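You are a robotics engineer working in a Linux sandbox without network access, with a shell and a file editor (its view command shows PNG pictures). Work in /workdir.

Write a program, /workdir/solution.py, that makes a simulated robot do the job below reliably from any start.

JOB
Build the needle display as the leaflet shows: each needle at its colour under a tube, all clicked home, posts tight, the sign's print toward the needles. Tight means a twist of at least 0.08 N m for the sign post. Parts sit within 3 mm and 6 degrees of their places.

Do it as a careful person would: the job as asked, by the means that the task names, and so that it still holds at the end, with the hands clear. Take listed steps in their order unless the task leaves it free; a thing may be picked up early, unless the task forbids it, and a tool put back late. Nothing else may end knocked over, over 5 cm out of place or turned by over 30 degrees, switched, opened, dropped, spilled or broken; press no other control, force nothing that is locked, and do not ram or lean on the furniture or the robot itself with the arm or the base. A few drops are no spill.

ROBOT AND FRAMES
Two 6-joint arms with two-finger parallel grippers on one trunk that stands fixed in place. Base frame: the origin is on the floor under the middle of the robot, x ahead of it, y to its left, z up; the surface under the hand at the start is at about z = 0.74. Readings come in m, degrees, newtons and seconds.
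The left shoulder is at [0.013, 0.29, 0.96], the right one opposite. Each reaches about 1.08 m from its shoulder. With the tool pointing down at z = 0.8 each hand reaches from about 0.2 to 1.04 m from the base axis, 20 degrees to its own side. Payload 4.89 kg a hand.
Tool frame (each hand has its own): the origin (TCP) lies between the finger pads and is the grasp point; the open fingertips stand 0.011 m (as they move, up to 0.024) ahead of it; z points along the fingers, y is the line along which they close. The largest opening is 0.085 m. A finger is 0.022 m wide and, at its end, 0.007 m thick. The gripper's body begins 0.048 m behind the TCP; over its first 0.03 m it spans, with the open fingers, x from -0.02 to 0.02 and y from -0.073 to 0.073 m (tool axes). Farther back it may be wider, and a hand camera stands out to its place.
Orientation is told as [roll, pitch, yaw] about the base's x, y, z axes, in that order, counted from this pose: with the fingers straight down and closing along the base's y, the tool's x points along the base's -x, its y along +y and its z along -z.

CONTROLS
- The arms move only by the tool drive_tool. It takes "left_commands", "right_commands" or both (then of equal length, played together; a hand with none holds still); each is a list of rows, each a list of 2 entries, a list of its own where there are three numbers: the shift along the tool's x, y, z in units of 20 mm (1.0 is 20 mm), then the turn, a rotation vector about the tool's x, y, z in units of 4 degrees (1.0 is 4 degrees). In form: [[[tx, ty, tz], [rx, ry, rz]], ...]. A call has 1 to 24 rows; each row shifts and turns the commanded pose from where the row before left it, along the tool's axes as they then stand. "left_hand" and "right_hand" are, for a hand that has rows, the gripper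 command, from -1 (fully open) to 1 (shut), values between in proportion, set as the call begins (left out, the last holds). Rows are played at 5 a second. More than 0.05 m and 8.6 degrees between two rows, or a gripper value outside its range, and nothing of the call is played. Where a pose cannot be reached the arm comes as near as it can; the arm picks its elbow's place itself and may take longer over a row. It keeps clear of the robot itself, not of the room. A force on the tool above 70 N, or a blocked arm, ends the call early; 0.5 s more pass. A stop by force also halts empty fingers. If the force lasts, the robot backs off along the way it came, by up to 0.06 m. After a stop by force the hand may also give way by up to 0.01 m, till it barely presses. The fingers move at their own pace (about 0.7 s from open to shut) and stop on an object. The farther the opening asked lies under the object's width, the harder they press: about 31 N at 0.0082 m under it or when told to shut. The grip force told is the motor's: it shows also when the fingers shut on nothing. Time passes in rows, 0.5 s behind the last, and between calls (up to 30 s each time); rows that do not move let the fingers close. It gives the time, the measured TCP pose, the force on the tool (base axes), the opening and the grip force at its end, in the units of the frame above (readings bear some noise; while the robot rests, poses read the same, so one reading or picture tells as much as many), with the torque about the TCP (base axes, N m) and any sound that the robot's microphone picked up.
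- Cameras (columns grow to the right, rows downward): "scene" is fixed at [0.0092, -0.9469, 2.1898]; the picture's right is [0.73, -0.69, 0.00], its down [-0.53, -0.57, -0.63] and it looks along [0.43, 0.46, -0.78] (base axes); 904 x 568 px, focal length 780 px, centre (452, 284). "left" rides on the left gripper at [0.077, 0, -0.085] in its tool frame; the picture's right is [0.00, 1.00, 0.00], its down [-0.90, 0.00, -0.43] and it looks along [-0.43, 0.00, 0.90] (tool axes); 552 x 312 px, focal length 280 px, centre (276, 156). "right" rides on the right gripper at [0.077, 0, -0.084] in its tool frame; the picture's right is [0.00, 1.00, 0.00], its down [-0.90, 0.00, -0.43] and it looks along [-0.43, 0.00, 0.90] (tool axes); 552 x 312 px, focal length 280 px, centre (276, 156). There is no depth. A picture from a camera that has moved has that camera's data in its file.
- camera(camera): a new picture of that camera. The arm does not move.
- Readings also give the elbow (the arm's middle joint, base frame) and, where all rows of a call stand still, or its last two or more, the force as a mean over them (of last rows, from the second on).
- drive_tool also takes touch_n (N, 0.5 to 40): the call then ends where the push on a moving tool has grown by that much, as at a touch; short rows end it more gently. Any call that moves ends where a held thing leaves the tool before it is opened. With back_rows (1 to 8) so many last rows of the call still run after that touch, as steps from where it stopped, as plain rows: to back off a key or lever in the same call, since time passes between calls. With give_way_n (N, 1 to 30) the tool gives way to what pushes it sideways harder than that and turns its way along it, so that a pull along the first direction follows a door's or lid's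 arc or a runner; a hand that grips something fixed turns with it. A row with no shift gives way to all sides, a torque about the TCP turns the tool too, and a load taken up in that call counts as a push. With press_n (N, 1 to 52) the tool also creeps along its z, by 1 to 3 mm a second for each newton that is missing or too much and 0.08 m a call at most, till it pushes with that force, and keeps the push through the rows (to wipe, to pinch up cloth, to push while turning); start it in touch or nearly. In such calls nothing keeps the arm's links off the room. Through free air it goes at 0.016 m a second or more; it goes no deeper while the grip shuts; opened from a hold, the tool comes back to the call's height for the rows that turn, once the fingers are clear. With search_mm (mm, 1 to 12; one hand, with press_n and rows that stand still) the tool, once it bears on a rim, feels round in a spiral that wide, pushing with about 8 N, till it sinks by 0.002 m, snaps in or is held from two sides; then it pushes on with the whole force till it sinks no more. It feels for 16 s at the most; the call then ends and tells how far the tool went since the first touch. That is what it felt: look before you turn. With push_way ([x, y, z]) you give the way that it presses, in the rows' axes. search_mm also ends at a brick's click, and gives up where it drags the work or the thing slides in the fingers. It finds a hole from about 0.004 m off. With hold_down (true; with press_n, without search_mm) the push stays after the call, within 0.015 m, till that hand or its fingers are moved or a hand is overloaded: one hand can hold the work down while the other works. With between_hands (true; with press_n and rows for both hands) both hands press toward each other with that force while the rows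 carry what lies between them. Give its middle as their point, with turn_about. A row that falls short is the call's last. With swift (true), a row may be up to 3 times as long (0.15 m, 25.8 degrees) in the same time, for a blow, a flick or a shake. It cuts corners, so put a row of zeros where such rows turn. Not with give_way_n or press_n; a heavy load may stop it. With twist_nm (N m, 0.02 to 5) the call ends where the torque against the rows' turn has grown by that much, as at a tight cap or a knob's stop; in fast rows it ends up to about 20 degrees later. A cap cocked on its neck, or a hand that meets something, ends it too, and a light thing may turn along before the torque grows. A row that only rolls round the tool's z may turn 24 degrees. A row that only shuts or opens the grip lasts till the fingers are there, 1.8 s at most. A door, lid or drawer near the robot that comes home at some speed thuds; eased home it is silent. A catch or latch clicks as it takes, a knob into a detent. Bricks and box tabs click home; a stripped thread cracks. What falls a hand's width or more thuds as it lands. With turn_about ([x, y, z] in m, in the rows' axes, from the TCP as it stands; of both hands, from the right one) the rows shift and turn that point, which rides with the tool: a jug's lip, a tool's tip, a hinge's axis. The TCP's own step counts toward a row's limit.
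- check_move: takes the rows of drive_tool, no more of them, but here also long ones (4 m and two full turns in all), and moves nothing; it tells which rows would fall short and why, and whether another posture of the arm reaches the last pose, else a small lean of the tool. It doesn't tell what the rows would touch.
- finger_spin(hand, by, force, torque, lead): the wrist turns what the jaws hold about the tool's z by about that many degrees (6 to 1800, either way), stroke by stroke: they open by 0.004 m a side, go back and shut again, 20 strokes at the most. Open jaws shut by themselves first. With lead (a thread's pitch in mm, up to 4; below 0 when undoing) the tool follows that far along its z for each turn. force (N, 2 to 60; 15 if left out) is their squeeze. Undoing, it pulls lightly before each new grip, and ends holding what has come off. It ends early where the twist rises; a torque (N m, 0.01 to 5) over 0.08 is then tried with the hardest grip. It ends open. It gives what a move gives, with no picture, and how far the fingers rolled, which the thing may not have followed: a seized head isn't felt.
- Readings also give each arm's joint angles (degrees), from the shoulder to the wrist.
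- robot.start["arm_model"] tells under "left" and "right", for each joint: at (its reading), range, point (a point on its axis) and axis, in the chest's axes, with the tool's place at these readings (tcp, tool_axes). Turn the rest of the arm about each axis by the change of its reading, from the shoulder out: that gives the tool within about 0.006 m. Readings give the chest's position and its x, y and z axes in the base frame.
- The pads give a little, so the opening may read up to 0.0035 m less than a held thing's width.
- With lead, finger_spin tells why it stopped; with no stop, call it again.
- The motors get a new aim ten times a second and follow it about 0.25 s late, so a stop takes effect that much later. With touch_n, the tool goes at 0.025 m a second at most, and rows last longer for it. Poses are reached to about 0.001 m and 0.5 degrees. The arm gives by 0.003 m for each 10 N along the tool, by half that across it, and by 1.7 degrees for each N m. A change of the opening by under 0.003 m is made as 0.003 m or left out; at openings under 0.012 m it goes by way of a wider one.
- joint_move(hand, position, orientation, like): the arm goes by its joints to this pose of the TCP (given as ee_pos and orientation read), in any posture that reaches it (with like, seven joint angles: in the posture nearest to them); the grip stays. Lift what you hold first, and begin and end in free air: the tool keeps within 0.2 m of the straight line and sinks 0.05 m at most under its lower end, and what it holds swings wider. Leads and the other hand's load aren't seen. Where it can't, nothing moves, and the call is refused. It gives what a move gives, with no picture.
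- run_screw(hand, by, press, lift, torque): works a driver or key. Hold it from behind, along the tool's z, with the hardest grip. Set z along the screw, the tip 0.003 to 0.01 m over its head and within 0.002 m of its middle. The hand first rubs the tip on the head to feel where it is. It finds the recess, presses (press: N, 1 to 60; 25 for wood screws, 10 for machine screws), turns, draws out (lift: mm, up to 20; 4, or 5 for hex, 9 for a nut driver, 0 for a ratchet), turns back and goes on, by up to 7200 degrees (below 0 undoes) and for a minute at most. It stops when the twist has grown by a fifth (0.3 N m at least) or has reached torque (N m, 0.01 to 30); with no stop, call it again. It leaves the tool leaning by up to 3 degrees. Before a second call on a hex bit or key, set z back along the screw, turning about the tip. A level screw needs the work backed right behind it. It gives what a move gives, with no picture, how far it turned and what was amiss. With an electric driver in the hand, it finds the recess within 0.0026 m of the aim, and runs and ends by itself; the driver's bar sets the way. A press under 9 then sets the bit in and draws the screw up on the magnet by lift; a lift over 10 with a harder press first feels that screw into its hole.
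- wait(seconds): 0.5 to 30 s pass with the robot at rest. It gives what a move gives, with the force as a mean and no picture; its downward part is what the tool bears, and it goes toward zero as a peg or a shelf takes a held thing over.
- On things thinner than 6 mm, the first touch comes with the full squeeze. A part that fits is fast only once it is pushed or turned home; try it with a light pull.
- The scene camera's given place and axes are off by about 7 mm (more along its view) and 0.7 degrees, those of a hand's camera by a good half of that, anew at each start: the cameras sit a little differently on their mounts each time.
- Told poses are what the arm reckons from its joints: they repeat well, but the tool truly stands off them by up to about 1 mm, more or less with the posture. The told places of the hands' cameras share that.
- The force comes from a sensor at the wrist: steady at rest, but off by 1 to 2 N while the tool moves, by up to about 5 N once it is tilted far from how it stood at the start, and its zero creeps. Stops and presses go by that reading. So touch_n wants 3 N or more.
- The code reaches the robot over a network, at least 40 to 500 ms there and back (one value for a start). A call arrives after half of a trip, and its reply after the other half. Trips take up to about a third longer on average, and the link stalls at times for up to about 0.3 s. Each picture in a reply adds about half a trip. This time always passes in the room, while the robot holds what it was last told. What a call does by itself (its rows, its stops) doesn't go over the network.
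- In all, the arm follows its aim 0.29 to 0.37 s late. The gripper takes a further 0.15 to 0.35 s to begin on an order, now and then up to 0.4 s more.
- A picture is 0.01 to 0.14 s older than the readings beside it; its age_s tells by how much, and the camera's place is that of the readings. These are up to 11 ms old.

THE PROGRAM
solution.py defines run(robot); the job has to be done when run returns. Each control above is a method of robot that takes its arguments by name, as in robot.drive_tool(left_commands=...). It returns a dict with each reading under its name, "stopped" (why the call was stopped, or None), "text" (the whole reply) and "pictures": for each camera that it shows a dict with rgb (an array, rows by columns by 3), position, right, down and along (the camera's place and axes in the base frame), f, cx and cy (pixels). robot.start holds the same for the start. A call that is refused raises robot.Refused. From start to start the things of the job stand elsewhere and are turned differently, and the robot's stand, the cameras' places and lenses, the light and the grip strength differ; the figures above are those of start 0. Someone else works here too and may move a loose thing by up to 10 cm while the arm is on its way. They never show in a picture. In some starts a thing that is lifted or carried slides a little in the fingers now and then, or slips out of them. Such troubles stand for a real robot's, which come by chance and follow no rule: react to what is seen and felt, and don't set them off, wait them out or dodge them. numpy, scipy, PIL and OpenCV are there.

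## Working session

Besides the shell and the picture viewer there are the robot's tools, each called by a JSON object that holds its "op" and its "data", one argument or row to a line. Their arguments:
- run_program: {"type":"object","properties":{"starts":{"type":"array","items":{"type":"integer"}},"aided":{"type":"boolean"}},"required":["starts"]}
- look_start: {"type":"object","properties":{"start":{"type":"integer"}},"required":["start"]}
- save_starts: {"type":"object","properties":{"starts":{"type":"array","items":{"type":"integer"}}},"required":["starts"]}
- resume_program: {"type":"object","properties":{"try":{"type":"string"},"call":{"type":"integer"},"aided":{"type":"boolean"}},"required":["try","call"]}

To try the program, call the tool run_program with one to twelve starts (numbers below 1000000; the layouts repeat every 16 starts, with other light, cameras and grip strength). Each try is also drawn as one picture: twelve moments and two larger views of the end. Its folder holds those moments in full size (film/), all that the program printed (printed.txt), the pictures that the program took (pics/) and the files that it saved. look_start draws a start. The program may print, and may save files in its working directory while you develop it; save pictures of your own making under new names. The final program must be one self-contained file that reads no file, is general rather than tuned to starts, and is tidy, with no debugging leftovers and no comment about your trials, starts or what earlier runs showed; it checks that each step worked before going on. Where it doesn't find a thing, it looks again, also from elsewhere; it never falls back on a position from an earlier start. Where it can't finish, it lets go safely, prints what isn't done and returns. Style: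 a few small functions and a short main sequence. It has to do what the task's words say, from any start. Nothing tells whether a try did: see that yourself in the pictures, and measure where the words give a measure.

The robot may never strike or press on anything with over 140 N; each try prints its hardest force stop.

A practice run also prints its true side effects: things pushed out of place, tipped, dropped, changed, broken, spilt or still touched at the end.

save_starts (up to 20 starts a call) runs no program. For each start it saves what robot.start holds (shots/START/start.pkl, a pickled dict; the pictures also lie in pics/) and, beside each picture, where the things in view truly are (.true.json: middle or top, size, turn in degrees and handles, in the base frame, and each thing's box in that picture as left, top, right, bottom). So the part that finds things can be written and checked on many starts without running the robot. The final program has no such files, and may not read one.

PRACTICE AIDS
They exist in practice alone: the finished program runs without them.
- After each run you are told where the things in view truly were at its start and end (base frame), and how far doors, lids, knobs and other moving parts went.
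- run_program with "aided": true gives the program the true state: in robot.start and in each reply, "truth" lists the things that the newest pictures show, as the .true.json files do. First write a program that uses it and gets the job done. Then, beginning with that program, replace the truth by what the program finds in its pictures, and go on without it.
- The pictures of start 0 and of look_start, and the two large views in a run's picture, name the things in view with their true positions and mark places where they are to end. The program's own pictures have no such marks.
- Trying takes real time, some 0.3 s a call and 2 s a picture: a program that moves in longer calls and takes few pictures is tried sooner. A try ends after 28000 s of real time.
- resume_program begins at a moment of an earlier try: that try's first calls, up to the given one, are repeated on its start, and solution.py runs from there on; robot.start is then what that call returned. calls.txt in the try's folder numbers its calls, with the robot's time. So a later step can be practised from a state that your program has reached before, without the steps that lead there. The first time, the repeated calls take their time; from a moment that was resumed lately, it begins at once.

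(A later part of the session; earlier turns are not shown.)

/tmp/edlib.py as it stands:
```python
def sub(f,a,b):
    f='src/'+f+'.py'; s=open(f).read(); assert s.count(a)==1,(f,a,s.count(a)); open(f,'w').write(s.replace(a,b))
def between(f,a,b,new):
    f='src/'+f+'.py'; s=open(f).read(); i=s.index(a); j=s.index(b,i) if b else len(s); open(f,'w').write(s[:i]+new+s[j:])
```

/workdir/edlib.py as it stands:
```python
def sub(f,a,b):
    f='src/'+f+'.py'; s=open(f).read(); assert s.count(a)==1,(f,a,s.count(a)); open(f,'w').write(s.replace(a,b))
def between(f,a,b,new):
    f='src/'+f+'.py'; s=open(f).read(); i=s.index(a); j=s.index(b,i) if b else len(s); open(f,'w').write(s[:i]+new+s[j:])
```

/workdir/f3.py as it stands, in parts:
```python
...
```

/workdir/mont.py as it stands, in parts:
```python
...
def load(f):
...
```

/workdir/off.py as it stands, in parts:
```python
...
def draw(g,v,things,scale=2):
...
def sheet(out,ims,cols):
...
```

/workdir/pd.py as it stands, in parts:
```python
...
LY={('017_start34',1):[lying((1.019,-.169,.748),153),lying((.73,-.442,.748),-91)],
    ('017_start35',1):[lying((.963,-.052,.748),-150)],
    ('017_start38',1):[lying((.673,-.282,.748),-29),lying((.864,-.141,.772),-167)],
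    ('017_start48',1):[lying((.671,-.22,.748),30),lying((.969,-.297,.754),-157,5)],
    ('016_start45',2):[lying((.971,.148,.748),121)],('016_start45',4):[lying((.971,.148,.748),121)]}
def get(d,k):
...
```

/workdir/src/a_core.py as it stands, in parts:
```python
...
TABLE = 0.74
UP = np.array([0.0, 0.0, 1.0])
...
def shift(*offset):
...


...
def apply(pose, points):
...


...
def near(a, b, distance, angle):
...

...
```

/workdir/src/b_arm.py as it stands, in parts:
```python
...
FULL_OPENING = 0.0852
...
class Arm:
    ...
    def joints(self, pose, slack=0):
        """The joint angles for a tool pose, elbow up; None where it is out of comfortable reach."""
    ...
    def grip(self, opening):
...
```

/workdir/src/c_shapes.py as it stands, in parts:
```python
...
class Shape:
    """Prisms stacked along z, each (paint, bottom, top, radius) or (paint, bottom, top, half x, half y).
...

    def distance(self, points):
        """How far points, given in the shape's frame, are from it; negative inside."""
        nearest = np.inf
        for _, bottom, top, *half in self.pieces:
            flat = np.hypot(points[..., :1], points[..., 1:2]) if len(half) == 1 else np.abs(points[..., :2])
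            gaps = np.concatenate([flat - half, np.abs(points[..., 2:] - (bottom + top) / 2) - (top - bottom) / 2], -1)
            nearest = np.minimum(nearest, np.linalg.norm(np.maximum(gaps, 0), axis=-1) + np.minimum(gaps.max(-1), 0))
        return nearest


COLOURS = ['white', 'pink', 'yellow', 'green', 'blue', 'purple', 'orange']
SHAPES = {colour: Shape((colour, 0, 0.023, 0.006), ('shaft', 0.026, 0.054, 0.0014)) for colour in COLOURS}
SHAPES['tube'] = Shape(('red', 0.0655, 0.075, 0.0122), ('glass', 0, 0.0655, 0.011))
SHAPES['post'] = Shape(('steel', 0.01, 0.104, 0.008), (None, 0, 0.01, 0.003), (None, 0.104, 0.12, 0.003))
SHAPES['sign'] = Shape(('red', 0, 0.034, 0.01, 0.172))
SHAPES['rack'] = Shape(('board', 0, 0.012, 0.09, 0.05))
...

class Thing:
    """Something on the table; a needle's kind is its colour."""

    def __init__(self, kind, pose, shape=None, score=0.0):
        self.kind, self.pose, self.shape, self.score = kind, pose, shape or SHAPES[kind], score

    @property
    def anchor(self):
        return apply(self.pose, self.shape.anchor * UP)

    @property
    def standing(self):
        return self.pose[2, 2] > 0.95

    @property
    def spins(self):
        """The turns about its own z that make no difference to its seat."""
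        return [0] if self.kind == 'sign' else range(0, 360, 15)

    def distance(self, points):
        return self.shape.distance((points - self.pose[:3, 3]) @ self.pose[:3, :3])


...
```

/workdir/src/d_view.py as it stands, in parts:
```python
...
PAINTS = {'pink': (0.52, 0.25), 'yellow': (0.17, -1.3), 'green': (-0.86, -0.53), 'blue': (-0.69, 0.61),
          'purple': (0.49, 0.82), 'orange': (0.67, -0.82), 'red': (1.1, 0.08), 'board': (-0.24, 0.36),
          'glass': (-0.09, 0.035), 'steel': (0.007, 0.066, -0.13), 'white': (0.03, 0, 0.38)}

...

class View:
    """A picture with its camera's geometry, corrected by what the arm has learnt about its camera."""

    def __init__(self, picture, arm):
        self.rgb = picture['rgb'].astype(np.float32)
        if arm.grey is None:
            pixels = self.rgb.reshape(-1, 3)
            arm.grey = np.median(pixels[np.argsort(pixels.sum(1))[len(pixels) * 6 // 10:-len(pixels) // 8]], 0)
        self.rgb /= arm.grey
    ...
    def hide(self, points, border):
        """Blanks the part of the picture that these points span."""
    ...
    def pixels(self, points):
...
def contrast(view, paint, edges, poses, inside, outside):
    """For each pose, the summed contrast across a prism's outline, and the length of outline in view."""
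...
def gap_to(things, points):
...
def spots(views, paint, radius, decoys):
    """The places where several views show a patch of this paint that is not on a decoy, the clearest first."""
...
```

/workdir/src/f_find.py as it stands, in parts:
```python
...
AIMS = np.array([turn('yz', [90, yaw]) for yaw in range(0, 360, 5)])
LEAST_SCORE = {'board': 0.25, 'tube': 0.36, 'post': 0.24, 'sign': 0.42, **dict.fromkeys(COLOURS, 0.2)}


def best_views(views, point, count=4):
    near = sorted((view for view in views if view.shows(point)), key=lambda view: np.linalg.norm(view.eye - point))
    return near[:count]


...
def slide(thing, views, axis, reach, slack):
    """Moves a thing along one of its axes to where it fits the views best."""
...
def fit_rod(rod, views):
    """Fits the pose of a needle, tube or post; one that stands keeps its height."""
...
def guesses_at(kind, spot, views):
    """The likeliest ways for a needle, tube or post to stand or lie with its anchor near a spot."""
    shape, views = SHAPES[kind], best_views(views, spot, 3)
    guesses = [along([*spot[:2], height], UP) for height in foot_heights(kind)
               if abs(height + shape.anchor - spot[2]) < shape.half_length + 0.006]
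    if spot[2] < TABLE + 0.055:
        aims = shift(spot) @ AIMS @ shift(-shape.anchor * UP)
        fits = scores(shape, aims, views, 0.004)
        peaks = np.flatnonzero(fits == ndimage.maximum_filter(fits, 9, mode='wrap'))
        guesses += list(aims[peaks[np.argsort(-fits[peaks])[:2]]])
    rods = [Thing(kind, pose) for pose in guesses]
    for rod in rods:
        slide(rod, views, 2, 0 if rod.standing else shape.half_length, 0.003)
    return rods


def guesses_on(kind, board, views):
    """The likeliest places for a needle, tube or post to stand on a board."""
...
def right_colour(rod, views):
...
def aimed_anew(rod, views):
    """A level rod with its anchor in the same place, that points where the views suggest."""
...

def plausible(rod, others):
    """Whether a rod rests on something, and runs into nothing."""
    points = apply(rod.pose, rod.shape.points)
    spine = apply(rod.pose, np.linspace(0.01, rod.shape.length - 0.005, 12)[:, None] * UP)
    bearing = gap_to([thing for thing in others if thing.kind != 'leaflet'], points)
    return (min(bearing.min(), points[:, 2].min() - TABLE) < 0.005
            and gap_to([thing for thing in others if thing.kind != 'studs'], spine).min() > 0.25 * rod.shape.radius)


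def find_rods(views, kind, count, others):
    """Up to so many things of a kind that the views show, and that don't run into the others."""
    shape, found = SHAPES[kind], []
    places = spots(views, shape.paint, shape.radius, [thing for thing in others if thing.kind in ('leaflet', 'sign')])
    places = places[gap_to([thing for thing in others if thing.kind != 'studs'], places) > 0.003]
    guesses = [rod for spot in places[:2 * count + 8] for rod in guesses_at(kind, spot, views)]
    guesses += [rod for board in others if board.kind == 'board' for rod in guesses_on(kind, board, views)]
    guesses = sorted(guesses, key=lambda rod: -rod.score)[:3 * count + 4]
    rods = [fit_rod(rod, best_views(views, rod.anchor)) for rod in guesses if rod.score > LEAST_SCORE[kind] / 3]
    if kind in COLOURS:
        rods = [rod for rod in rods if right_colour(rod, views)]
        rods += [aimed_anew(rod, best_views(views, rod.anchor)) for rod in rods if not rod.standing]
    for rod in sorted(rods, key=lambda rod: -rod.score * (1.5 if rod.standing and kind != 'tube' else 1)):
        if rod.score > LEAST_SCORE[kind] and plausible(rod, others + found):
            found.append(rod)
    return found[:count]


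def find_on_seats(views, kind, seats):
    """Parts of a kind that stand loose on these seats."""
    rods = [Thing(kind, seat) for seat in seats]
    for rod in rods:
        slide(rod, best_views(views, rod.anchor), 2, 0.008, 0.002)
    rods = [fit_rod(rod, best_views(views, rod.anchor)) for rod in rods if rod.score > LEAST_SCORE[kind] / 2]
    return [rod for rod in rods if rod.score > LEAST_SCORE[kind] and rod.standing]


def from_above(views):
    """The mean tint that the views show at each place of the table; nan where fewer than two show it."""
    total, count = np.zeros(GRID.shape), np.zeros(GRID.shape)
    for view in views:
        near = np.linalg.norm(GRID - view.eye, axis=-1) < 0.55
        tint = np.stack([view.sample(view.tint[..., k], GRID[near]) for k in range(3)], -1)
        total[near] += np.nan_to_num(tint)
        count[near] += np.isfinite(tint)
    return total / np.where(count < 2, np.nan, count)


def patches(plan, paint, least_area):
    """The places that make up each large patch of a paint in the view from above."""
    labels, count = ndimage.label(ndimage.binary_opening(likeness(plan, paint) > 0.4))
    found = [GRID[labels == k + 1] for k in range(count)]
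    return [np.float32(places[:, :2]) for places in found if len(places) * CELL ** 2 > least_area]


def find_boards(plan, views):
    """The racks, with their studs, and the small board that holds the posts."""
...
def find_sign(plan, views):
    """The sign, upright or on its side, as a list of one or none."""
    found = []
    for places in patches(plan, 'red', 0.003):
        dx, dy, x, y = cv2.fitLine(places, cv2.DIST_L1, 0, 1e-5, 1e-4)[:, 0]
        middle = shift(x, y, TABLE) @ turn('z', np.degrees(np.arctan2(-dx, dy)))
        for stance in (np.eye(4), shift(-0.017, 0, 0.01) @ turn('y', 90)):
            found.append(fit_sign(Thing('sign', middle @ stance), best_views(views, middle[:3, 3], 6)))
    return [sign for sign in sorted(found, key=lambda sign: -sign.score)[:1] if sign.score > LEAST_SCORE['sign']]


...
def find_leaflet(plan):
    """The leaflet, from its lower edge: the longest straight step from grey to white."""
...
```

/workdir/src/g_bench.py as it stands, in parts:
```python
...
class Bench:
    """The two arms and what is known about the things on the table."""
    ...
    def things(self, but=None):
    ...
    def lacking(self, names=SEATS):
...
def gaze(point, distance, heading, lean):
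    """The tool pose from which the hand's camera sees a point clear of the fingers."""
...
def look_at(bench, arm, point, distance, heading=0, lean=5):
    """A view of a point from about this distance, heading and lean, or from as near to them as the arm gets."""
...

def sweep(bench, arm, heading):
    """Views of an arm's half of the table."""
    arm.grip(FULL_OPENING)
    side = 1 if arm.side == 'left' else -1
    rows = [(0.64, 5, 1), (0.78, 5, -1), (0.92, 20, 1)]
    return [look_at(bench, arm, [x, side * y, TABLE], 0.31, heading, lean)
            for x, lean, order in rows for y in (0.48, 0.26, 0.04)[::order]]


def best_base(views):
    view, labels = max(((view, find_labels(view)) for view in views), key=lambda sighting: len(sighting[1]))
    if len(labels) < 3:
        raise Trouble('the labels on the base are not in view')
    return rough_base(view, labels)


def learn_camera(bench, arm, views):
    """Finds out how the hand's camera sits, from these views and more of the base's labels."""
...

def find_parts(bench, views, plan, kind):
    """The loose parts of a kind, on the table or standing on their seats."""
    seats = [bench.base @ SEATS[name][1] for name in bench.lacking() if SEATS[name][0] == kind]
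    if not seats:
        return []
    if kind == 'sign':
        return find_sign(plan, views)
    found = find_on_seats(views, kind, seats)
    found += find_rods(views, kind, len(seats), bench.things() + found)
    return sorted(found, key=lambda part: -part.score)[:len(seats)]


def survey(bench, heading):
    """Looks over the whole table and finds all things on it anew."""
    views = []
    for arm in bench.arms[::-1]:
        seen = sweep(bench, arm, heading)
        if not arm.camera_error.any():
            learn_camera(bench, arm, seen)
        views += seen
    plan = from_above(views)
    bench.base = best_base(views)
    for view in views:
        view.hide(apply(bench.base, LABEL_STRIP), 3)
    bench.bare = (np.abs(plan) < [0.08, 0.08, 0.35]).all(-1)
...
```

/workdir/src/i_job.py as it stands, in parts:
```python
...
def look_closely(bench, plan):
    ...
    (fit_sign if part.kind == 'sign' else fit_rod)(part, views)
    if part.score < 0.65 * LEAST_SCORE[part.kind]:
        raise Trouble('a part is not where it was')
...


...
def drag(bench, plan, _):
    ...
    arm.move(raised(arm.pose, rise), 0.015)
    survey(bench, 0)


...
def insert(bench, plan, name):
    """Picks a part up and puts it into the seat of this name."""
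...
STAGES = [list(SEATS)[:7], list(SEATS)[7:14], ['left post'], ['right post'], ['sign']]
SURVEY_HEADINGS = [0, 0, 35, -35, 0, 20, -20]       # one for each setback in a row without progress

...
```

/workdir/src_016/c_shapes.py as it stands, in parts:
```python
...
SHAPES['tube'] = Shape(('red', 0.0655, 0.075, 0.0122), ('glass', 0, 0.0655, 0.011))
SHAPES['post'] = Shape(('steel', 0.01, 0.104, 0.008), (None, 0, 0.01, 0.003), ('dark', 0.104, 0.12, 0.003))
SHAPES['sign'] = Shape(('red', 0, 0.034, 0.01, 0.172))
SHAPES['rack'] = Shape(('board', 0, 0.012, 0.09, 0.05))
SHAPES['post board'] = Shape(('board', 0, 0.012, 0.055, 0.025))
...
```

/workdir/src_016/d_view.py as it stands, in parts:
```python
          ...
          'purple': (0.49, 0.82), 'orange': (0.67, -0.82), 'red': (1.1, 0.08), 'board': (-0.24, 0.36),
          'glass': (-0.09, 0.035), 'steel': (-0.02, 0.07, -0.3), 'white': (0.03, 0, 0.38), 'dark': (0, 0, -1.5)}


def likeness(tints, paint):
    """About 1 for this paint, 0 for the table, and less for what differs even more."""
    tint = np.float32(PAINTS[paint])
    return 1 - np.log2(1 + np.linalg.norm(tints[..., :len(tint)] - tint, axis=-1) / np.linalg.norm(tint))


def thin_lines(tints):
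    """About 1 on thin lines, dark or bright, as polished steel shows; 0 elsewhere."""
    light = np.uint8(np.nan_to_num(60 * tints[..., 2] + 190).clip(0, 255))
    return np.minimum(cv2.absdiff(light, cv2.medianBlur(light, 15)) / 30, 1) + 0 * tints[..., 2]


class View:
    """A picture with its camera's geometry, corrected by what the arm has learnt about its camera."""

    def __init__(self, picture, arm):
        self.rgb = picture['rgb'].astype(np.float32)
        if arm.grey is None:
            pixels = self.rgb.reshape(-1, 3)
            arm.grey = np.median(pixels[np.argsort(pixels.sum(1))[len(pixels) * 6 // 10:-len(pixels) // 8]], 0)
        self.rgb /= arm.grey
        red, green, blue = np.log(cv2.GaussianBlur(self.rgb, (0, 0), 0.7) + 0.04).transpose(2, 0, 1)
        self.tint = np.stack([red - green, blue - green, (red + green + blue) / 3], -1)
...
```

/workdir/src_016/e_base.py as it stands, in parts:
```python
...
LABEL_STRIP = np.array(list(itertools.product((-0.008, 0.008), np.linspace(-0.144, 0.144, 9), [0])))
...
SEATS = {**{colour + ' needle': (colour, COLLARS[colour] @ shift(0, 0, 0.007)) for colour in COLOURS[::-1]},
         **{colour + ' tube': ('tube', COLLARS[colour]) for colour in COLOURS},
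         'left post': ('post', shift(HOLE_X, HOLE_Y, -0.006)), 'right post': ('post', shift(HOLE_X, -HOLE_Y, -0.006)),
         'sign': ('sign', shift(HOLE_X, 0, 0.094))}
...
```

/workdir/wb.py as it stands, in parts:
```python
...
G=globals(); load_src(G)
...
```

```bash
cd /workdir && cat > /tmp/ed5.py <<'EOF'
from edlib import *
sub('c_shapes',"(None, 0.104, 0.12, 0.003))\n","('dark', 0.104, 0.12, 0.003))\nSHAPES['lying post'] = Shape(('sheen', 0.01, 0.104, 0.008), (None, 0, 0.01, 0.003), (None, 0.104, 0.12, 0.003))\n")
sub('c_shapes',"""        self.kind, self.pose, self.shape, self.score = kind, pose, shape or SHAPES[kind], score
""","""        self.kind, self.pose, self.score = kind, pose, score
        self.shape = shape or SHAPES['lying post' if kind == 'post' and not self.standing else kind]
""")
between('d_view',"          'glass':","class View:",'''          'glass': (-0.09, 0.035), 'steel': (-0.02, 0.07, -0.3), 'white': (0.03, 0, 0.38), 'dark': (0, 0, -1.5)}
SHEEN = (0.01, 0.06, -0.01)     # of a lying post, with the lightness counted at 7 in 100


def likeness(tints, tint):
    """About 1 for this tint, 0 for the table, and less for what differs even more."""
    return 1 - np.log2(1 + np.linalg.norm(tints[..., :len(tint)] - np.float32(tint), axis=-1) / np.linalg.norm(tint))


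def median(image, size):
    """An image with values of about -3 to 1, without the details of under half this size."""
    levels = np.uint8(np.nan_to_num(60 * image + 190).clip(0, 255))
    return (cv2.medianBlur(levels, size) - np.float32(190)) / 60 + 0 * image


def paint_map(tints, paint):
    """A paint's likeness all over a picture. A needle's shaft shows as a thin line, dark or bright."""
    if paint == 'shaft':
        return np.minimum(2 * np.abs(tints[..., 2] - median(tints[..., 2], 15)), 1)
    if paint == 'sheen':
        return (3 * median(likeness(tints * [1, 1, 0.07], SHEEN), 7) - 0.3).clip(0, 1)
    return likeness(tints, PAINTS[paint])


''')
sub('f_find',"likeness(plan, paint) > 0.4","paint_map(plan, paint) > 0.4")
sub('f_find',"shape, views = SHAPES[kind], best_views(views, spot, 3)","shape, views = Thing(kind, AIMS[0]).shape, best_views(views, spot, 3)")
sub('f_find',"shape, found = SHAPES[kind], []","shape, found = Thing(kind, AIMS[0]).shape, []")
sub('d_view',"np.linalg.norm(tint))\n","np.float32(np.linalg.norm(tint)))\n")
EOF
python3 /tmp/ed5.py; export OMP_NUM_THREADS=1; (python3 f3.py 017_start{34,35,38,46,47,48}:1 016_start45:{2,3,4}  > /tmp/l.txt 2>&1 &  python3 f3.py 017_start{34,35,38,46,47,48}:0 016_start45:{5,6,7} > /tmp/s.txt 2>&1; wait); cat /tmp/l.txt /tmp/s.txt
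```

```text
017_start34:1 3s 0.45_-1[728, -443, 748]    T [1018, -169, 748]
017_start35:1 3s 0.43_-54[967, -53, 752]    T [1041, -214, 805]
017_start38:1 3s 0.55_59[672, -281, 750]    T [673, -282, 748]
017_start46:1 3s 0.14|[988, -240, 804] 0.21_11[1030, -250, 789]    T [982, -236, 806]
017_start47:1 3s 0.47|[977, -311, 804] 0.43|[959, -235, 800]    T [960, -235, 800]
017_start48:1 4s 0.61_105[965, -295, 754] 0.45_-60[671, -228, 748]    T [671, -220, 748]
016_start45:2 3s 0.25_35[969, 148, 748]    T [971, 148, 748]
016_start45:3 5s 0.20|[796, -112, 800] 0.18_40[969, 155, 748] 0.16_89[741, -362, 748]    T [971, 148, 748]
016_start45:4 3s 0.24_15[941, 176, 785] 0.22_-144[967, 148, 748] 0.19_33[957, 153, 760]    T [971, 148, 748]
017_start34:0 3s 0.50|[949, -220, 804] 0.48|[948, -279, 804]    T [950, -220, 805]
017_start35:0 3s 0.67_-4[1147, -273, 759] 0.36|[1024, -271, 804]    T [1041, -214, 805]
017_start38:0 4s 0.52|[930, -295, 804] 0.48|[926, -354, 804] 0.33_-8[1001, -307, 787]    T [931, -296, 805]
017_start46:0 3s 0.46|[993, -253, 804] 0.35|[1023, -302, 804]    T [994, -254, 805]
017_start47:0 3s 0.46|[977, -311, 804] 0.44|[990, -253, 804]    T [992, -254, 805]
017_start48:0 3s 0.43|[975, -412, 804] 0.38|[954, -356, 804] 0.25_-161[1082, -381, 748]    T [954, -354, 805]
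016_start45:5 3s 0.26_34[970, 149, 748] 0.12_86[737, -334, 757]    T [971, 148, 748]
016_start45:6 3s 0.13_-91[740, -365, 748] 0.12_95[773, 406, 748]    T [971, 148, 748]
016_start45:7 3s 0.21|[796, 110, 804] 0.27_-144[966, 146, 748]    T [971, 148, 748]
```

```bash
cd /workdir && cat > v19.py <<'EOF'
from pd import *
ims=[]
for d,c in (('017_start35',(1.041,-.214,.805)),('017_start48',(.954,-.354,.805)),('017_start46',(1.023,-.302,.805))):
  V,T,th=get(d,0); t=Thing('post',shift(np.array(c)-.06*UP)); vs=best_views(V,t.anchor,4)
  print([[np.round(np.array(contrast(v,pn,e,t.pose[None],0,0))[:,0],0).tolist() for v in vs] for pn,e in t.shape.rims if pn])
  for v in vs:
    im=draw(G,v,[t],2); u=np.int32(v.pixels(t.anchor))*2
    ims.append(cv2.copyMakeBorder(im,300,300,300,300,cv2.BORDER_CONSTANT)[u[1]+300-170:u[1]+300+170,u[0]+300-190:u[0]+300+190])
  ims+=[ims[0]*0]*(4-len(vs))
sheet('view/w.png',ims,4)
EOF
OMP_NUM_THREADS=1 python3 v19.py
```

```text
[[[60.0, 74.0], [75.0, 139.0], [56.0, 70.0], [61.0, 117.0]], [[0, 0], [-3.0, 30.0], [0, 0], [-4.0, 17.0]]]
[[[34.0, 93.0], [36.0, 84.0], [41.0, 57.0]], [[0, 0], [0, 0], [0, 0]]]
[[[91.0, 146.0], [43.0, 64.0], [50.0, 97.0]], [[5.0, 32.0], [0, 0], [0, 0]]]
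```

View /workdir/view/w.png

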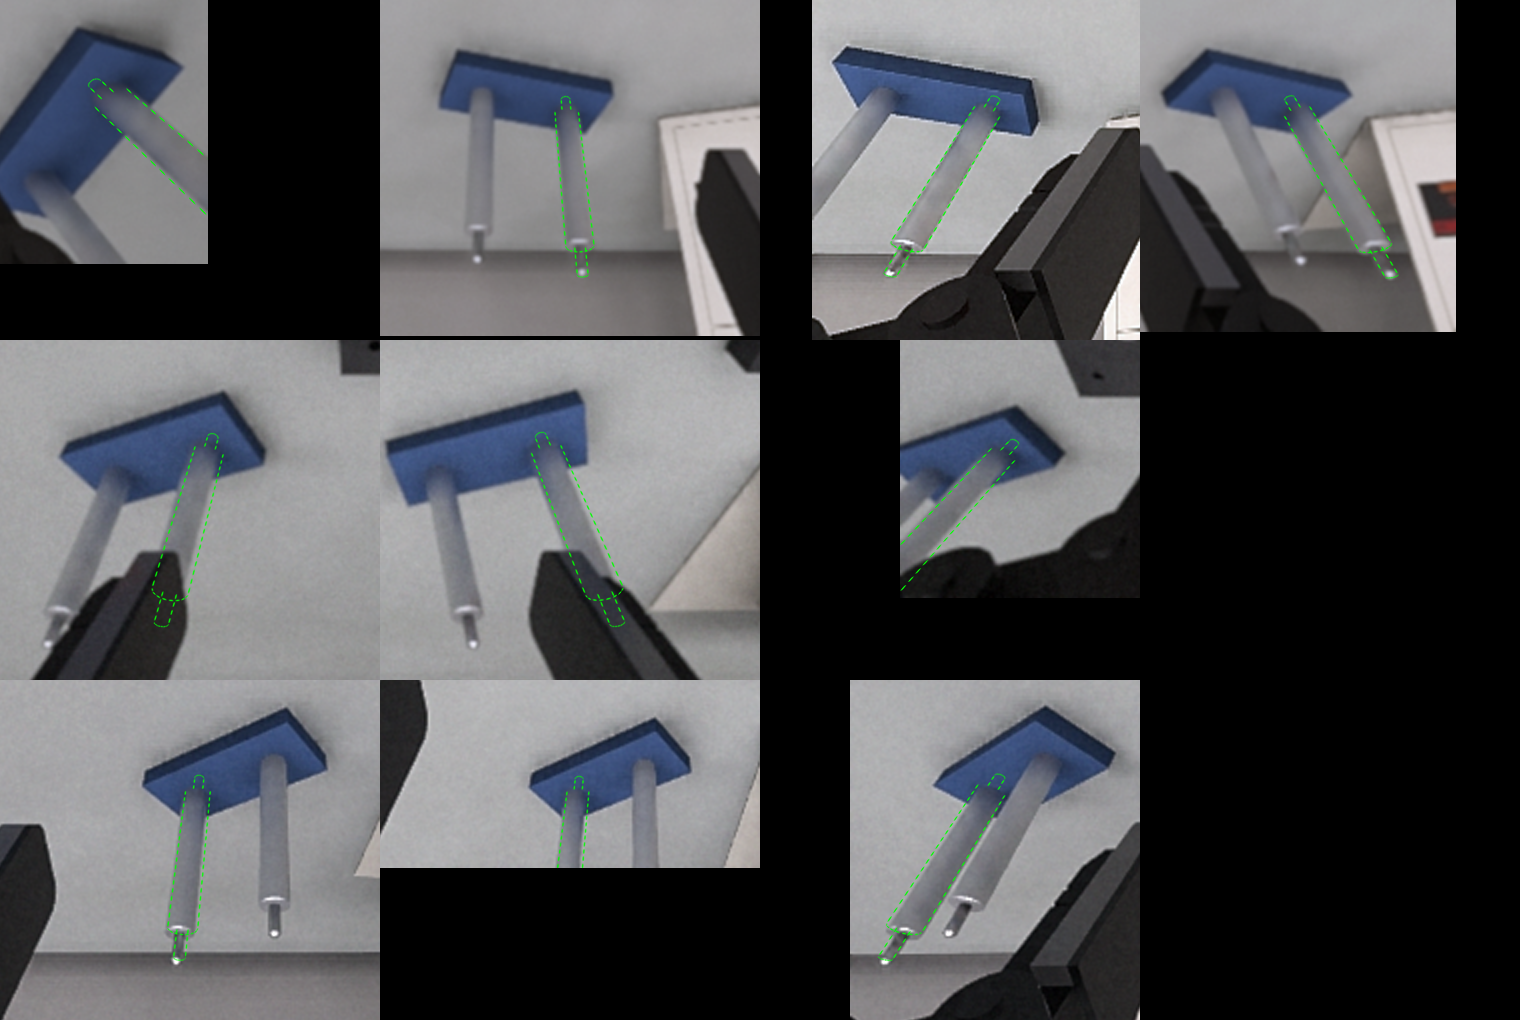

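```bash
cd /workdir && cat > /tmp/ed6.py <<'EOF'
from edlib import *
between('c_shapes',"SHAPES['post'] =","SHAPES['sign']","""SHAPES['post'] = Shape(('steel', 0.01, 0.104, 0.008), (None, 0, 0.12, 0.003))
SHAPES['lying post'] = Shape(('sheen', 0.01, 0.104, 0.008), (None, 0, 0.12, 0.003))
""")
sub('d_view',", 'dark': (0, 0, -1.5)}","}")
between('f_find',"def find_rods(","def find_on_seats(",'''def hide_posts(views, things):
    """Blanks the posts among these things, which from some sides look like lying ones."""
    for view, thing in itertools.product(views, things):
        if thing.kind == 'post':
            view.hide(apply(thing.pose, thing.shape.points), 5)


def rank(rod):
    return -rod.score * (1.5 if rod.standing and rod.kind != 'tube' else 1)


def find_rods(views, kind, count, others):
    """Up to so many things of a kind that the views show, and that don't run into the others."""
    shape, found = Thing(kind, AIMS[0]).shape, []
    places = spots(views, shape.paint, shape.radius, [thing for thing in others if thing.kind in ('leaflet', 'sign')])
    places = places[gap_to([thing for thing in others if thing.kind != 'studs'], places) > 0.003]
    guesses = [rod for spot in places[:2 * count + 8] for rod in guesses_at(kind, spot, views)]
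    guesses += [rod for board in others if board.kind == 'board' for rod in guesses_on(kind, board, views)]
    rods = [fit_rod(rod, best_views(views, rod.anchor))
            for rod in sorted(guesses, key=rank)[:3 * count + 4] if rod.score > LEAST_SCORE[kind] / 3]
    if kind in COLOURS:
        rods = [rod for rod in rods if right_colour(rod, views)]
        rods += [aimed_anew(rod, best_views(views, rod.anchor)) for rod in rods if not rod.standing]
    for rod in sorted(rods, key=rank):
        if rod.score > LEAST_SCORE[kind] and plausible(rod, others + found):
            found.append(rod)
    return found[:count]


''')
between('g_bench',"def find_parts(","def survey(",'''def find_parts(bench, views, plan, kind):
    """The loose parts of a kind, on the table or standing on their seats."""
    seats = [bench.base @ SEATS[name][1] for name in bench.lacking() if SEATS[name][0] == kind]
    if not seats:
        return []
    if kind == 'sign':
        return find_sign(plan, views)
    found = find_on_seats(views, kind, seats)
    found += find_rods(views, kind, len(seats), bench.things() + found)
    if kind == 'post':
        found = [post for post in found if post.standing]
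        hide_posts(views, bench.things() + found)
        found += find_rods(views, kind, len(seats), bench.things() + found)
    return sorted(found, key=rank)[:len(seats)]


''')
EOF
python3 /tmp/ed6.py; cat > f3.py <<'EOF'
"""post finder on surveys"""
from pd import *
import os
exec(os.environ.get('X',''))
for a in sys.argv[1:]:
    d,k=a.split(':'); V,T,th=get(d,int(k)); base=best_base(V); [v.hide(apply(base,LABEL_STRIP),3) for v in V]
    others=[t for t in th if t.kind!='post' or near(t.pose,base@SEATS['left post'][1],.01,5)]; t0=time.time()
    if d.startswith('017') and k=='1': others=[t for t in others if t.kind!='sign']
    G['LEAST_SCORE']['post']=.12
    F=find_rods(V,'post',2,others); F=[r for r in F if r.standing and r.score>.3]; hide_posts(V,others+F); F+=find_rods(V,'post',3,others+F); tr=[t for t in T if 'sign post' in t['name']]
    print(a,'%.0fs'%(time.time()-t0),*['%.2f%s%s'%(r.score,'|' if r.standing else '_%.0f'%np.degrees(np.arctan2(r.pose[1,2],r.pose[0,2])),np.int32(1000*apply(r.pose,.06*UP)).tolist()) for r in F],'   T',*[np.int32(1000*np.array(t['centre'])).tolist() for t in tr],flush=True)
EOF
export OMP_NUM_THREADS=1; (python3 f3.py 017_start{34,35,38,46,47,48}:1 016_start45:{2,3,4}  > /tmp/l.txt 2>&1 &  python3 f3.py 017_start{34,35,38,46,47,48}:0 016_start45:{5,6,7} > /tmp/s.txt 2>&1; wait); cat /tmp/l.txt /tmp/s.txt
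```

```text
017_start34:1 6s 0.45_-1[728, -443, 748] 0.21|[788, -179, 804]    T [1018, -169, 748]
017_start35:1 7s 0.55|[1041, -214, 804] 0.43_-54[967, -53, 752]    T [1041, -214, 805]
017_start38:1 6s 0.55_59[672, -281, 750]    T [673, -282, 748]
017_start46:1 4s 0.21|[990, -253, 804] 0.19|[966, -233, 804] 0.18|[1005, -254, 804]    T [982, -236, 806]
017_start47:1 5s 0.74|[977, -311, 804] 0.70|[959, -235, 800] 0.16|[783, -340, 804]    T [960, -235, 800]
017_start48:1 7s 0.61_105[965, -295, 754] 0.45_-60[671, -228, 748]    T [671, -220, 748]
016_start45:2 6s 0.23_-145[966, 145, 748] 0.13|[953, 155, 804]    T [971, 148, 748]
016_start45:3 7s 0.39|[796, -112, 804] 0.13|[760, -290, 804] 0.16_89[741, -362, 748]    T [971, 148, 748]
016_start45:4 7s 0.25_-154[939, 178, 781] 0.23_32[972, 147, 748] 0.17_-143[952, 152, 760]    T [971, 148, 748]
017_start34:0 6s 0.79|[949, -220, 804] 0.75|[948, -279, 804] 0.21|[788, -179, 804] 0.15|[856, -325, 804] 0.13|[878, 302, 804]    T [950, -220, 805]
017_start35:0 5s 0.65|[1024, -271, 804] 0.60|[1041, -214, 804] 0.18|[1022, -208, 804]    T [1041, -214, 805]
017_start38:0 5s 0.77|[926, -354, 804] 0.75|[930, -295, 804] 0.15|[916, -337, 804] 0.14|[814, -484, 804]    T [931, -296, 805]
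017_start46:0 5s 0.72|[995, -252, 804] 0.62|[1024, -303, 804] 0.15|[685, 385, 804] 0.14|[754, 358, 804]    T [994, -254, 805]
017_start47:0 6s 0.74|[977, -311, 804] 0.69|[990, -253, 804] 0.17|[965, -250, 804] 0.15|[787, -334, 804] 0.16_-96[832, -49, 787]    T [992, -254, 805]
017_start48:0 5s 0.76|[954, -356, 804] 0.71|[975, -412, 804] 0.16|[759, -361, 804]    T [954, -354, 805]
016_start45:5 8s 0.25_-148[968, 148, 748]    T [971, 148, 748]
016_start45:6 7s 0.14|[742, -361, 800] 0.12_95[773, 406, 748]    T [971, 148, 748]
016_start45:7 6s 0.43|[796, 110, 804] 0.26_-144[966, 147, 748] 0.21_19[947, 167, 770]    T [971, 148, 748]
```

```bash
cd /workdir && cat > v20.py <<'EOF'
from pd import *
ims=[]
for d,i in (('017_start38',1),('017_start34',0)):
  V,T,th=get(d,1); base=best_base(V); [v.hide(apply(base,LABEL_STRIP),3) for v in V]; others=[t for t in th if t.kind not in('post','sign')]
  t=Thing('post',LY[d,1][i]); vs=best_views(V,t.anchor,4); print(fit_rod(t,vs).score,plausible(t,others),t.anchor,[(o.kind,o.distance(apply(t.pose,np.linspace(.01,.115,12)[:,None]*UP)).min().round(4)) for o in others if o.distance(t.anchor)<.06])
  P=spots(V,'sheen',.008,[o for o in others if o.kind=='leaflet']); P=P[gap_to([o for o in others if o.kind!='studs'],P)>.003]; print(np.int32(1000*np.c_[P,t.distance(P)][:16]).tolist())
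  for v in vs[:2]: ims+=[draw(G,v,[t]+[o for o in others if o.kind=='leaflet'],1),cv2.cvtColor(np.uint8(np.nan_to_num(v.likeness('sheen')*255,nan=60)),cv2.COLOR_GRAY2BGR)]
sheet('view/w.png',ims,2)
EOF
OMP_NUM_THREADS=1 python3 v20.py
```

```text
0.6683453843772225 False [ 0.866 -0.145  0.773] [('base', np.float64(0.008)), ('collar', np.float64(0.0063)), ('collar', np.float64(0.0162)), ('collar', np.float64(0.0264)), ('white', np.float64(-0.0029))]
[[870, -180, 776, -3], [687, -251, 752, 191], [681, -262, 754, 201], [835, 267, 758, 350], [664, -290, 752, 227], [862, -164, 782, 3], [850, -108, 778, 0], [650, -316, 752, 252], [675, -272, 754, 210], [825, 36, 784, 123], [820, -183, 836, 74], [817, -14, 798, 79], [809, -43, 804, 63], [731, -319, 744, 189], [721, -448, 744, 293], [720, -467, 744, 310]]
0.4660416971504892 False [ 1.017 -0.17   0.75 ] [('leaflet', np.float64(-0.0094)), ('board', np.float64(0.0147))]
[[686, -439, 752, 371], [997, -198, 752, -6], [743, -441, 748, 329], [731, -440, 752, 337], [711, -440, 748, 352], [768, -441, 750, 311], [757, -442, 750, 319], [1029, -163, 744, 0], [1022, -152, 750, -2], [845, 351, 830, 517]]
```

View /workdir/view/w.png

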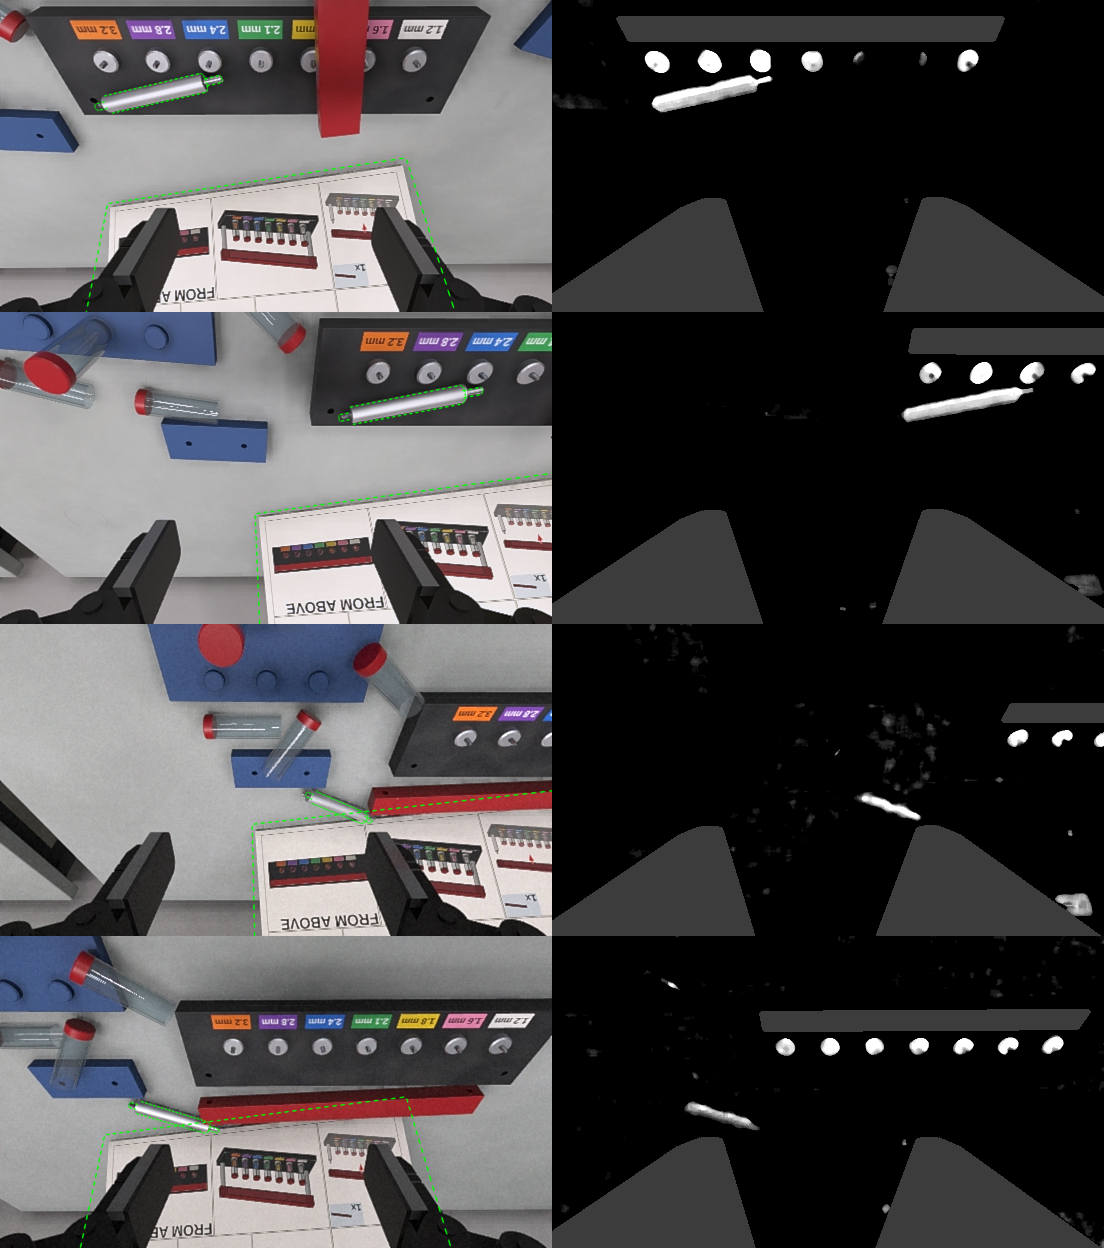

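```bash
cd /workdir && cat > /tmp/ed7.py <<'EOF'
from edlib import *
sub('c_shapes',"""        self.shape = shape or SHAPES['lying post' if kind == 'post' and not self.standing else kind]
""","""        self.look = 'lying post' if kind == 'post' and not self.standing else kind
        self.shape = shape or SHAPES[self.look]
""")
sub('c_shapes',"""    def distance(self, points):
        return self.shape""",'''    @property
    def outline(self):
        return apply(self.pose, self.shape.points)

    @property
    def clarity(self):
        """How clearly it was seen; over 1 it counts as found."""
        return self.score / LEAST_SCORE[self.look]

    def distance(self, points):
        return self.shape''')
sub('c_shapes',"\n\nclass Thing:","""LEAST_SCORE = {'board': 0.25, 'tube': 0.36, 'post': 0.42, 'lying post': 0.19, 'sign': 0.42,
               **dict.fromkeys(COLOURS, 0.2)}


class Thing:""")
between('f_find',"LEAST_SCORE = {","\n\ndef best_views","")
between('f_find',"def plausible(","def from_above(",'''def plausible(rod, others):
    """Whether a rod rests on something, and runs into nothing."""
    others = [thing for thing in others if thing.kind != 'leaflet']
    spine = apply(rod.pose, np.linspace(0.01, rod.shape.length - 0.005, 12)[:, None] * UP)
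    return (min(gap_to(others, rod.outline).min(), rod.outline[:, 2].min() - TABLE) < 0.005
            and gap_to([thing for thing in others if thing.kind != 'studs'], spine).min() > 0.25 * rod.shape.radius)


def rank(rod):
    """Sorts the likeliest first; few false finds stand upright."""
    return -rod.score * (1.5 if rod.standing and rod.kind != 'tube' else 1)


def find_rods(views, kind, count, others):
    """Up to so many things of a kind that the views show, and that don't run into the others."""
    shape, found = Thing(kind, AIMS[0]).shape, []
    places = spots(views, shape.paint, shape.radius, [thing for thing in others if thing.kind in ('leaflet', 'sign')])
    places = places[gap_to([thing for thing in others if thing.kind != 'studs'], places) > 0.003]
    guesses = [rod for spot in places[:2 * count + 8] for rod in guesses_at(kind, spot, views)]
    guesses += [rod for board in others if board.kind == 'board' for rod in guesses_on(kind, board, views)]
    rods = [fit_rod(rod, best_views(views, rod.anchor))
            for rod in sorted(guesses, key=rank)[:3 * count + 4] if rod.clarity > 0.33]
    if kind in COLOURS:
        rods = [rod for rod in rods if right_colour(rod, views)]
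        rods += [aimed_anew(rod, best_views(views, rod.anchor)) for rod in rods if not rod.standing]
    for rod in sorted(rods, key=rank):
        if rod.clarity > 1 and plausible(rod, others + found):
            found.append(rod)
    return found[:count]


def find_on_seats(views, kind, seats):
    """Parts of a kind that stand loose on these seats."""
    rods = [Thing(kind, seat) for seat in seats]
    for rod in rods:
        slide(rod, best_views(views, rod.anchor), 2, 0 if kind == 'post' else 0.008, 0.001)
    return [rod for rod in rods if rod.clarity > 0.5 and fit_rod(rod, best_views(views, rod.anchor)).clarity > 1]


''')
sub('f_find',"if sign.score > LEAST_SCORE['sign']]","if sign.clarity > 1]")
sub('i_job',"part.score < 0.65 * LEAST_SCORE[part.kind]","part.clarity < 0.65")
between('g_bench',"def sweep(bench","def best_base(",'''def sweep(bench, arm, heading):
    """Views of an arm's half of the table, with the camera turned to this heading."""
    arm.grip(FULL_OPENING)
    side, ahead = 1 if arm.side == 'left' else -1, np.cos(np.radians(heading))
    rows = [(0.64, 5, 1), (0.78, 5, -1), (0.92, 20, 1)]
    return [look_at(bench, arm, [x + 0.04 * (1 - ahead), side * y, TABLE], 0.31, side * heading, lean * ahead)
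            for x, lean, order in rows for y in (0.48, 0.26, 0.04)[::order]]


''')
between('g_bench',"def find_parts(","",'''def blank(views, outlines):
    """Takes what is accounted for out of the views, so that it isn't taken for something else."""
    for view, outline in itertools.product(views, outlines):
        view.hide(outline, 3)


def find_parts(bench, views, plan, kind):
    """The loose parts of a kind, on the table or standing on their seats."""
    seats = [bench.base @ SEATS[name][1] for name in bench.lacking() if SEATS[name][0] == kind]
    if not seats:
        return []
    if kind == 'sign':
        return find_sign(plan, views)
    found = find_on_seats(views, kind, seats)
    found += find_rods(views, kind, len(seats), bench.things() + found)
    if kind == 'post':
        found = [post for post in found if post.standing]
        blank(views, [post.outline for post in found])
        found += find_rods(views, kind, len(seats), bench.things() + found)
    return sorted(found, key=rank)[:len(seats)]


def survey(bench, headings):
    """Looks over the whole table and finds all things on it anew."""
    views = []
    for arm in bench.arms[::-1]:
        seen = [view for heading in headings for view in sweep(bench, arm, heading)]
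        if not arm.camera_error.any():
            learn_camera(bench, arm, seen)
        views += seen
    plan = from_above(views)
    bench.base, bench.bare = best_base(views), (np.abs(plan) < [0.08, 0.08, 0.35]).all(-1)
    blank(views, [apply(bench.base, LABEL_STRIP)]
          + [Thing(kind, bench.base @ seat).outline for kind, seat in bench.fitted.values()])
    bench.fixtures, bench.loose = (bench.fixtures[:1] or [find_leaflet(plan)]) + find_boards(plan, views), []
    for kind in ['sign', 'tube', 'post'] + COLOURS[::-1]:
        bench.loose += find_parts(bench, views, plan, kind)
''')
sub('i_job',"    survey(bench, 0)\n","    survey(bench, [0])\n")
sub('i_job',"SURVEY_HEADINGS = [0, 0, 35, -35, 0, 20, -20]       # one for each setback in a row without progress",
 "SURVEY_HEADINGS = [[0], [0], [0, -150], [35], [-35, 150], [0], [20, -120]]      # by the setbacks in a row")
EOF
python3 /tmp/ed7.py; sed -n 48,62p src/c_shapes.py; sed -n 1,12p src/f_find.py; cat > /tmp/sw.py <<'EOF'
import sys; sys.path.insert(0,'.')
from wb import *
class Rb: start=pickle.load(open('shots/0/start.pkl','rb'))
b=Bench(Rb); arm=b.arms[1]
for heading in (0,35,-35,150,-150,120,-120,170):
    side,ahead=-1,np.cos(np.radians(heading)); o=[]
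    for x,lean,order in [(0.64, 5, 1), (0.78, 5, -1), (0.92, 20, 1)]:
        for y in (.48,.26,.04):
            a=arm.joints(gaze([x+.04*(1-ahead),side*y,TABLE],.31,side*heading,lean*ahead)); o.append('  --' if a is None else '%4.0f'%a[5])
    print(heading,*o)
EOF
python3 /tmp/sw.py
```

```text
COLOURS = ['white', 'pink', 'yellow', 'green', 'blue', 'purple', 'orange']
SHAPES = {colour: Shape((colour, 0, 0.023, 0.006), ('shaft', 0.026, 0.054, 0.0014)) for colour in COLOURS}
SHAPES['tube'] = Shape(('red', 0.0655, 0.075, 0.0122), ('glass', 0, 0.0655, 0.011))
SHAPES['post'] = Shape(('steel', 0.01, 0.104, 0.008), (None, 0, 0.12, 0.003))
SHAPES['lying post'] = Shape(('sheen', 0.01, 0.104, 0.008), (None, 0, 0.12, 0.003))
SHAPES['sign'] = Shape(('red', 0, 0.034, 0.01, 0.172))
SHAPES['rack'] = Shape(('board', 0, 0.012, 0.09, 0.05))
SHAPES['post board'] = Shape(('board', 0, 0.012, 0.055, 0.025))
SHAPES['studs'] = Shape((None, 0, 0.019, 0.078, 0.038))
SHAPES['peg'] = Shape((None, 0, 0.006, 0.002))
SHAPES['leaflet'] = Shape((None, 0, 0.3, 0.02, 0.215))
LEAST_SCORE = {'board': 0.25, 'tube': 0.36, 'post': 0.42, 'lying post': 0.19, 'sign': 0.42,
               **dict.fromkeys(COLOURS, 0.2)}




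# ---------------------------------------------------------------- finding the things

CELL = 0.0025
GRID = np.stack([*np.mgrid[0.45:1.2:CELL, -0.8:0.8:CELL], np.full((300, 640), TABLE + 0.012)], -1)
AIMS = np.array([turn('yz', [90, yaw]) for yaw in range(0, 360, 5)])


def best_views(views, point, count=4):
    near = sorted((view for view in views if view.shows(point)), key=lambda view: np.linalg.norm(view.eye - point))
    return near[:count]
0  -21    3   24  -17    2   20  -15    2   18
35   18   41   60   21   40   56   26   42   57
-35  -58  -35  -14  -54  -35  -18  -55  -38  -22
150  132  152  170  135  151  167  134  149   --
-150 -167 -147 -129 -164 -148 -133 -160 -146   --
120  103  122  140  106  122  137   --   --   --
-120 -137 -118 -100 -134 -118 -103   --   --   --
170  152   -- -170  156   --   --  156   --   --
```

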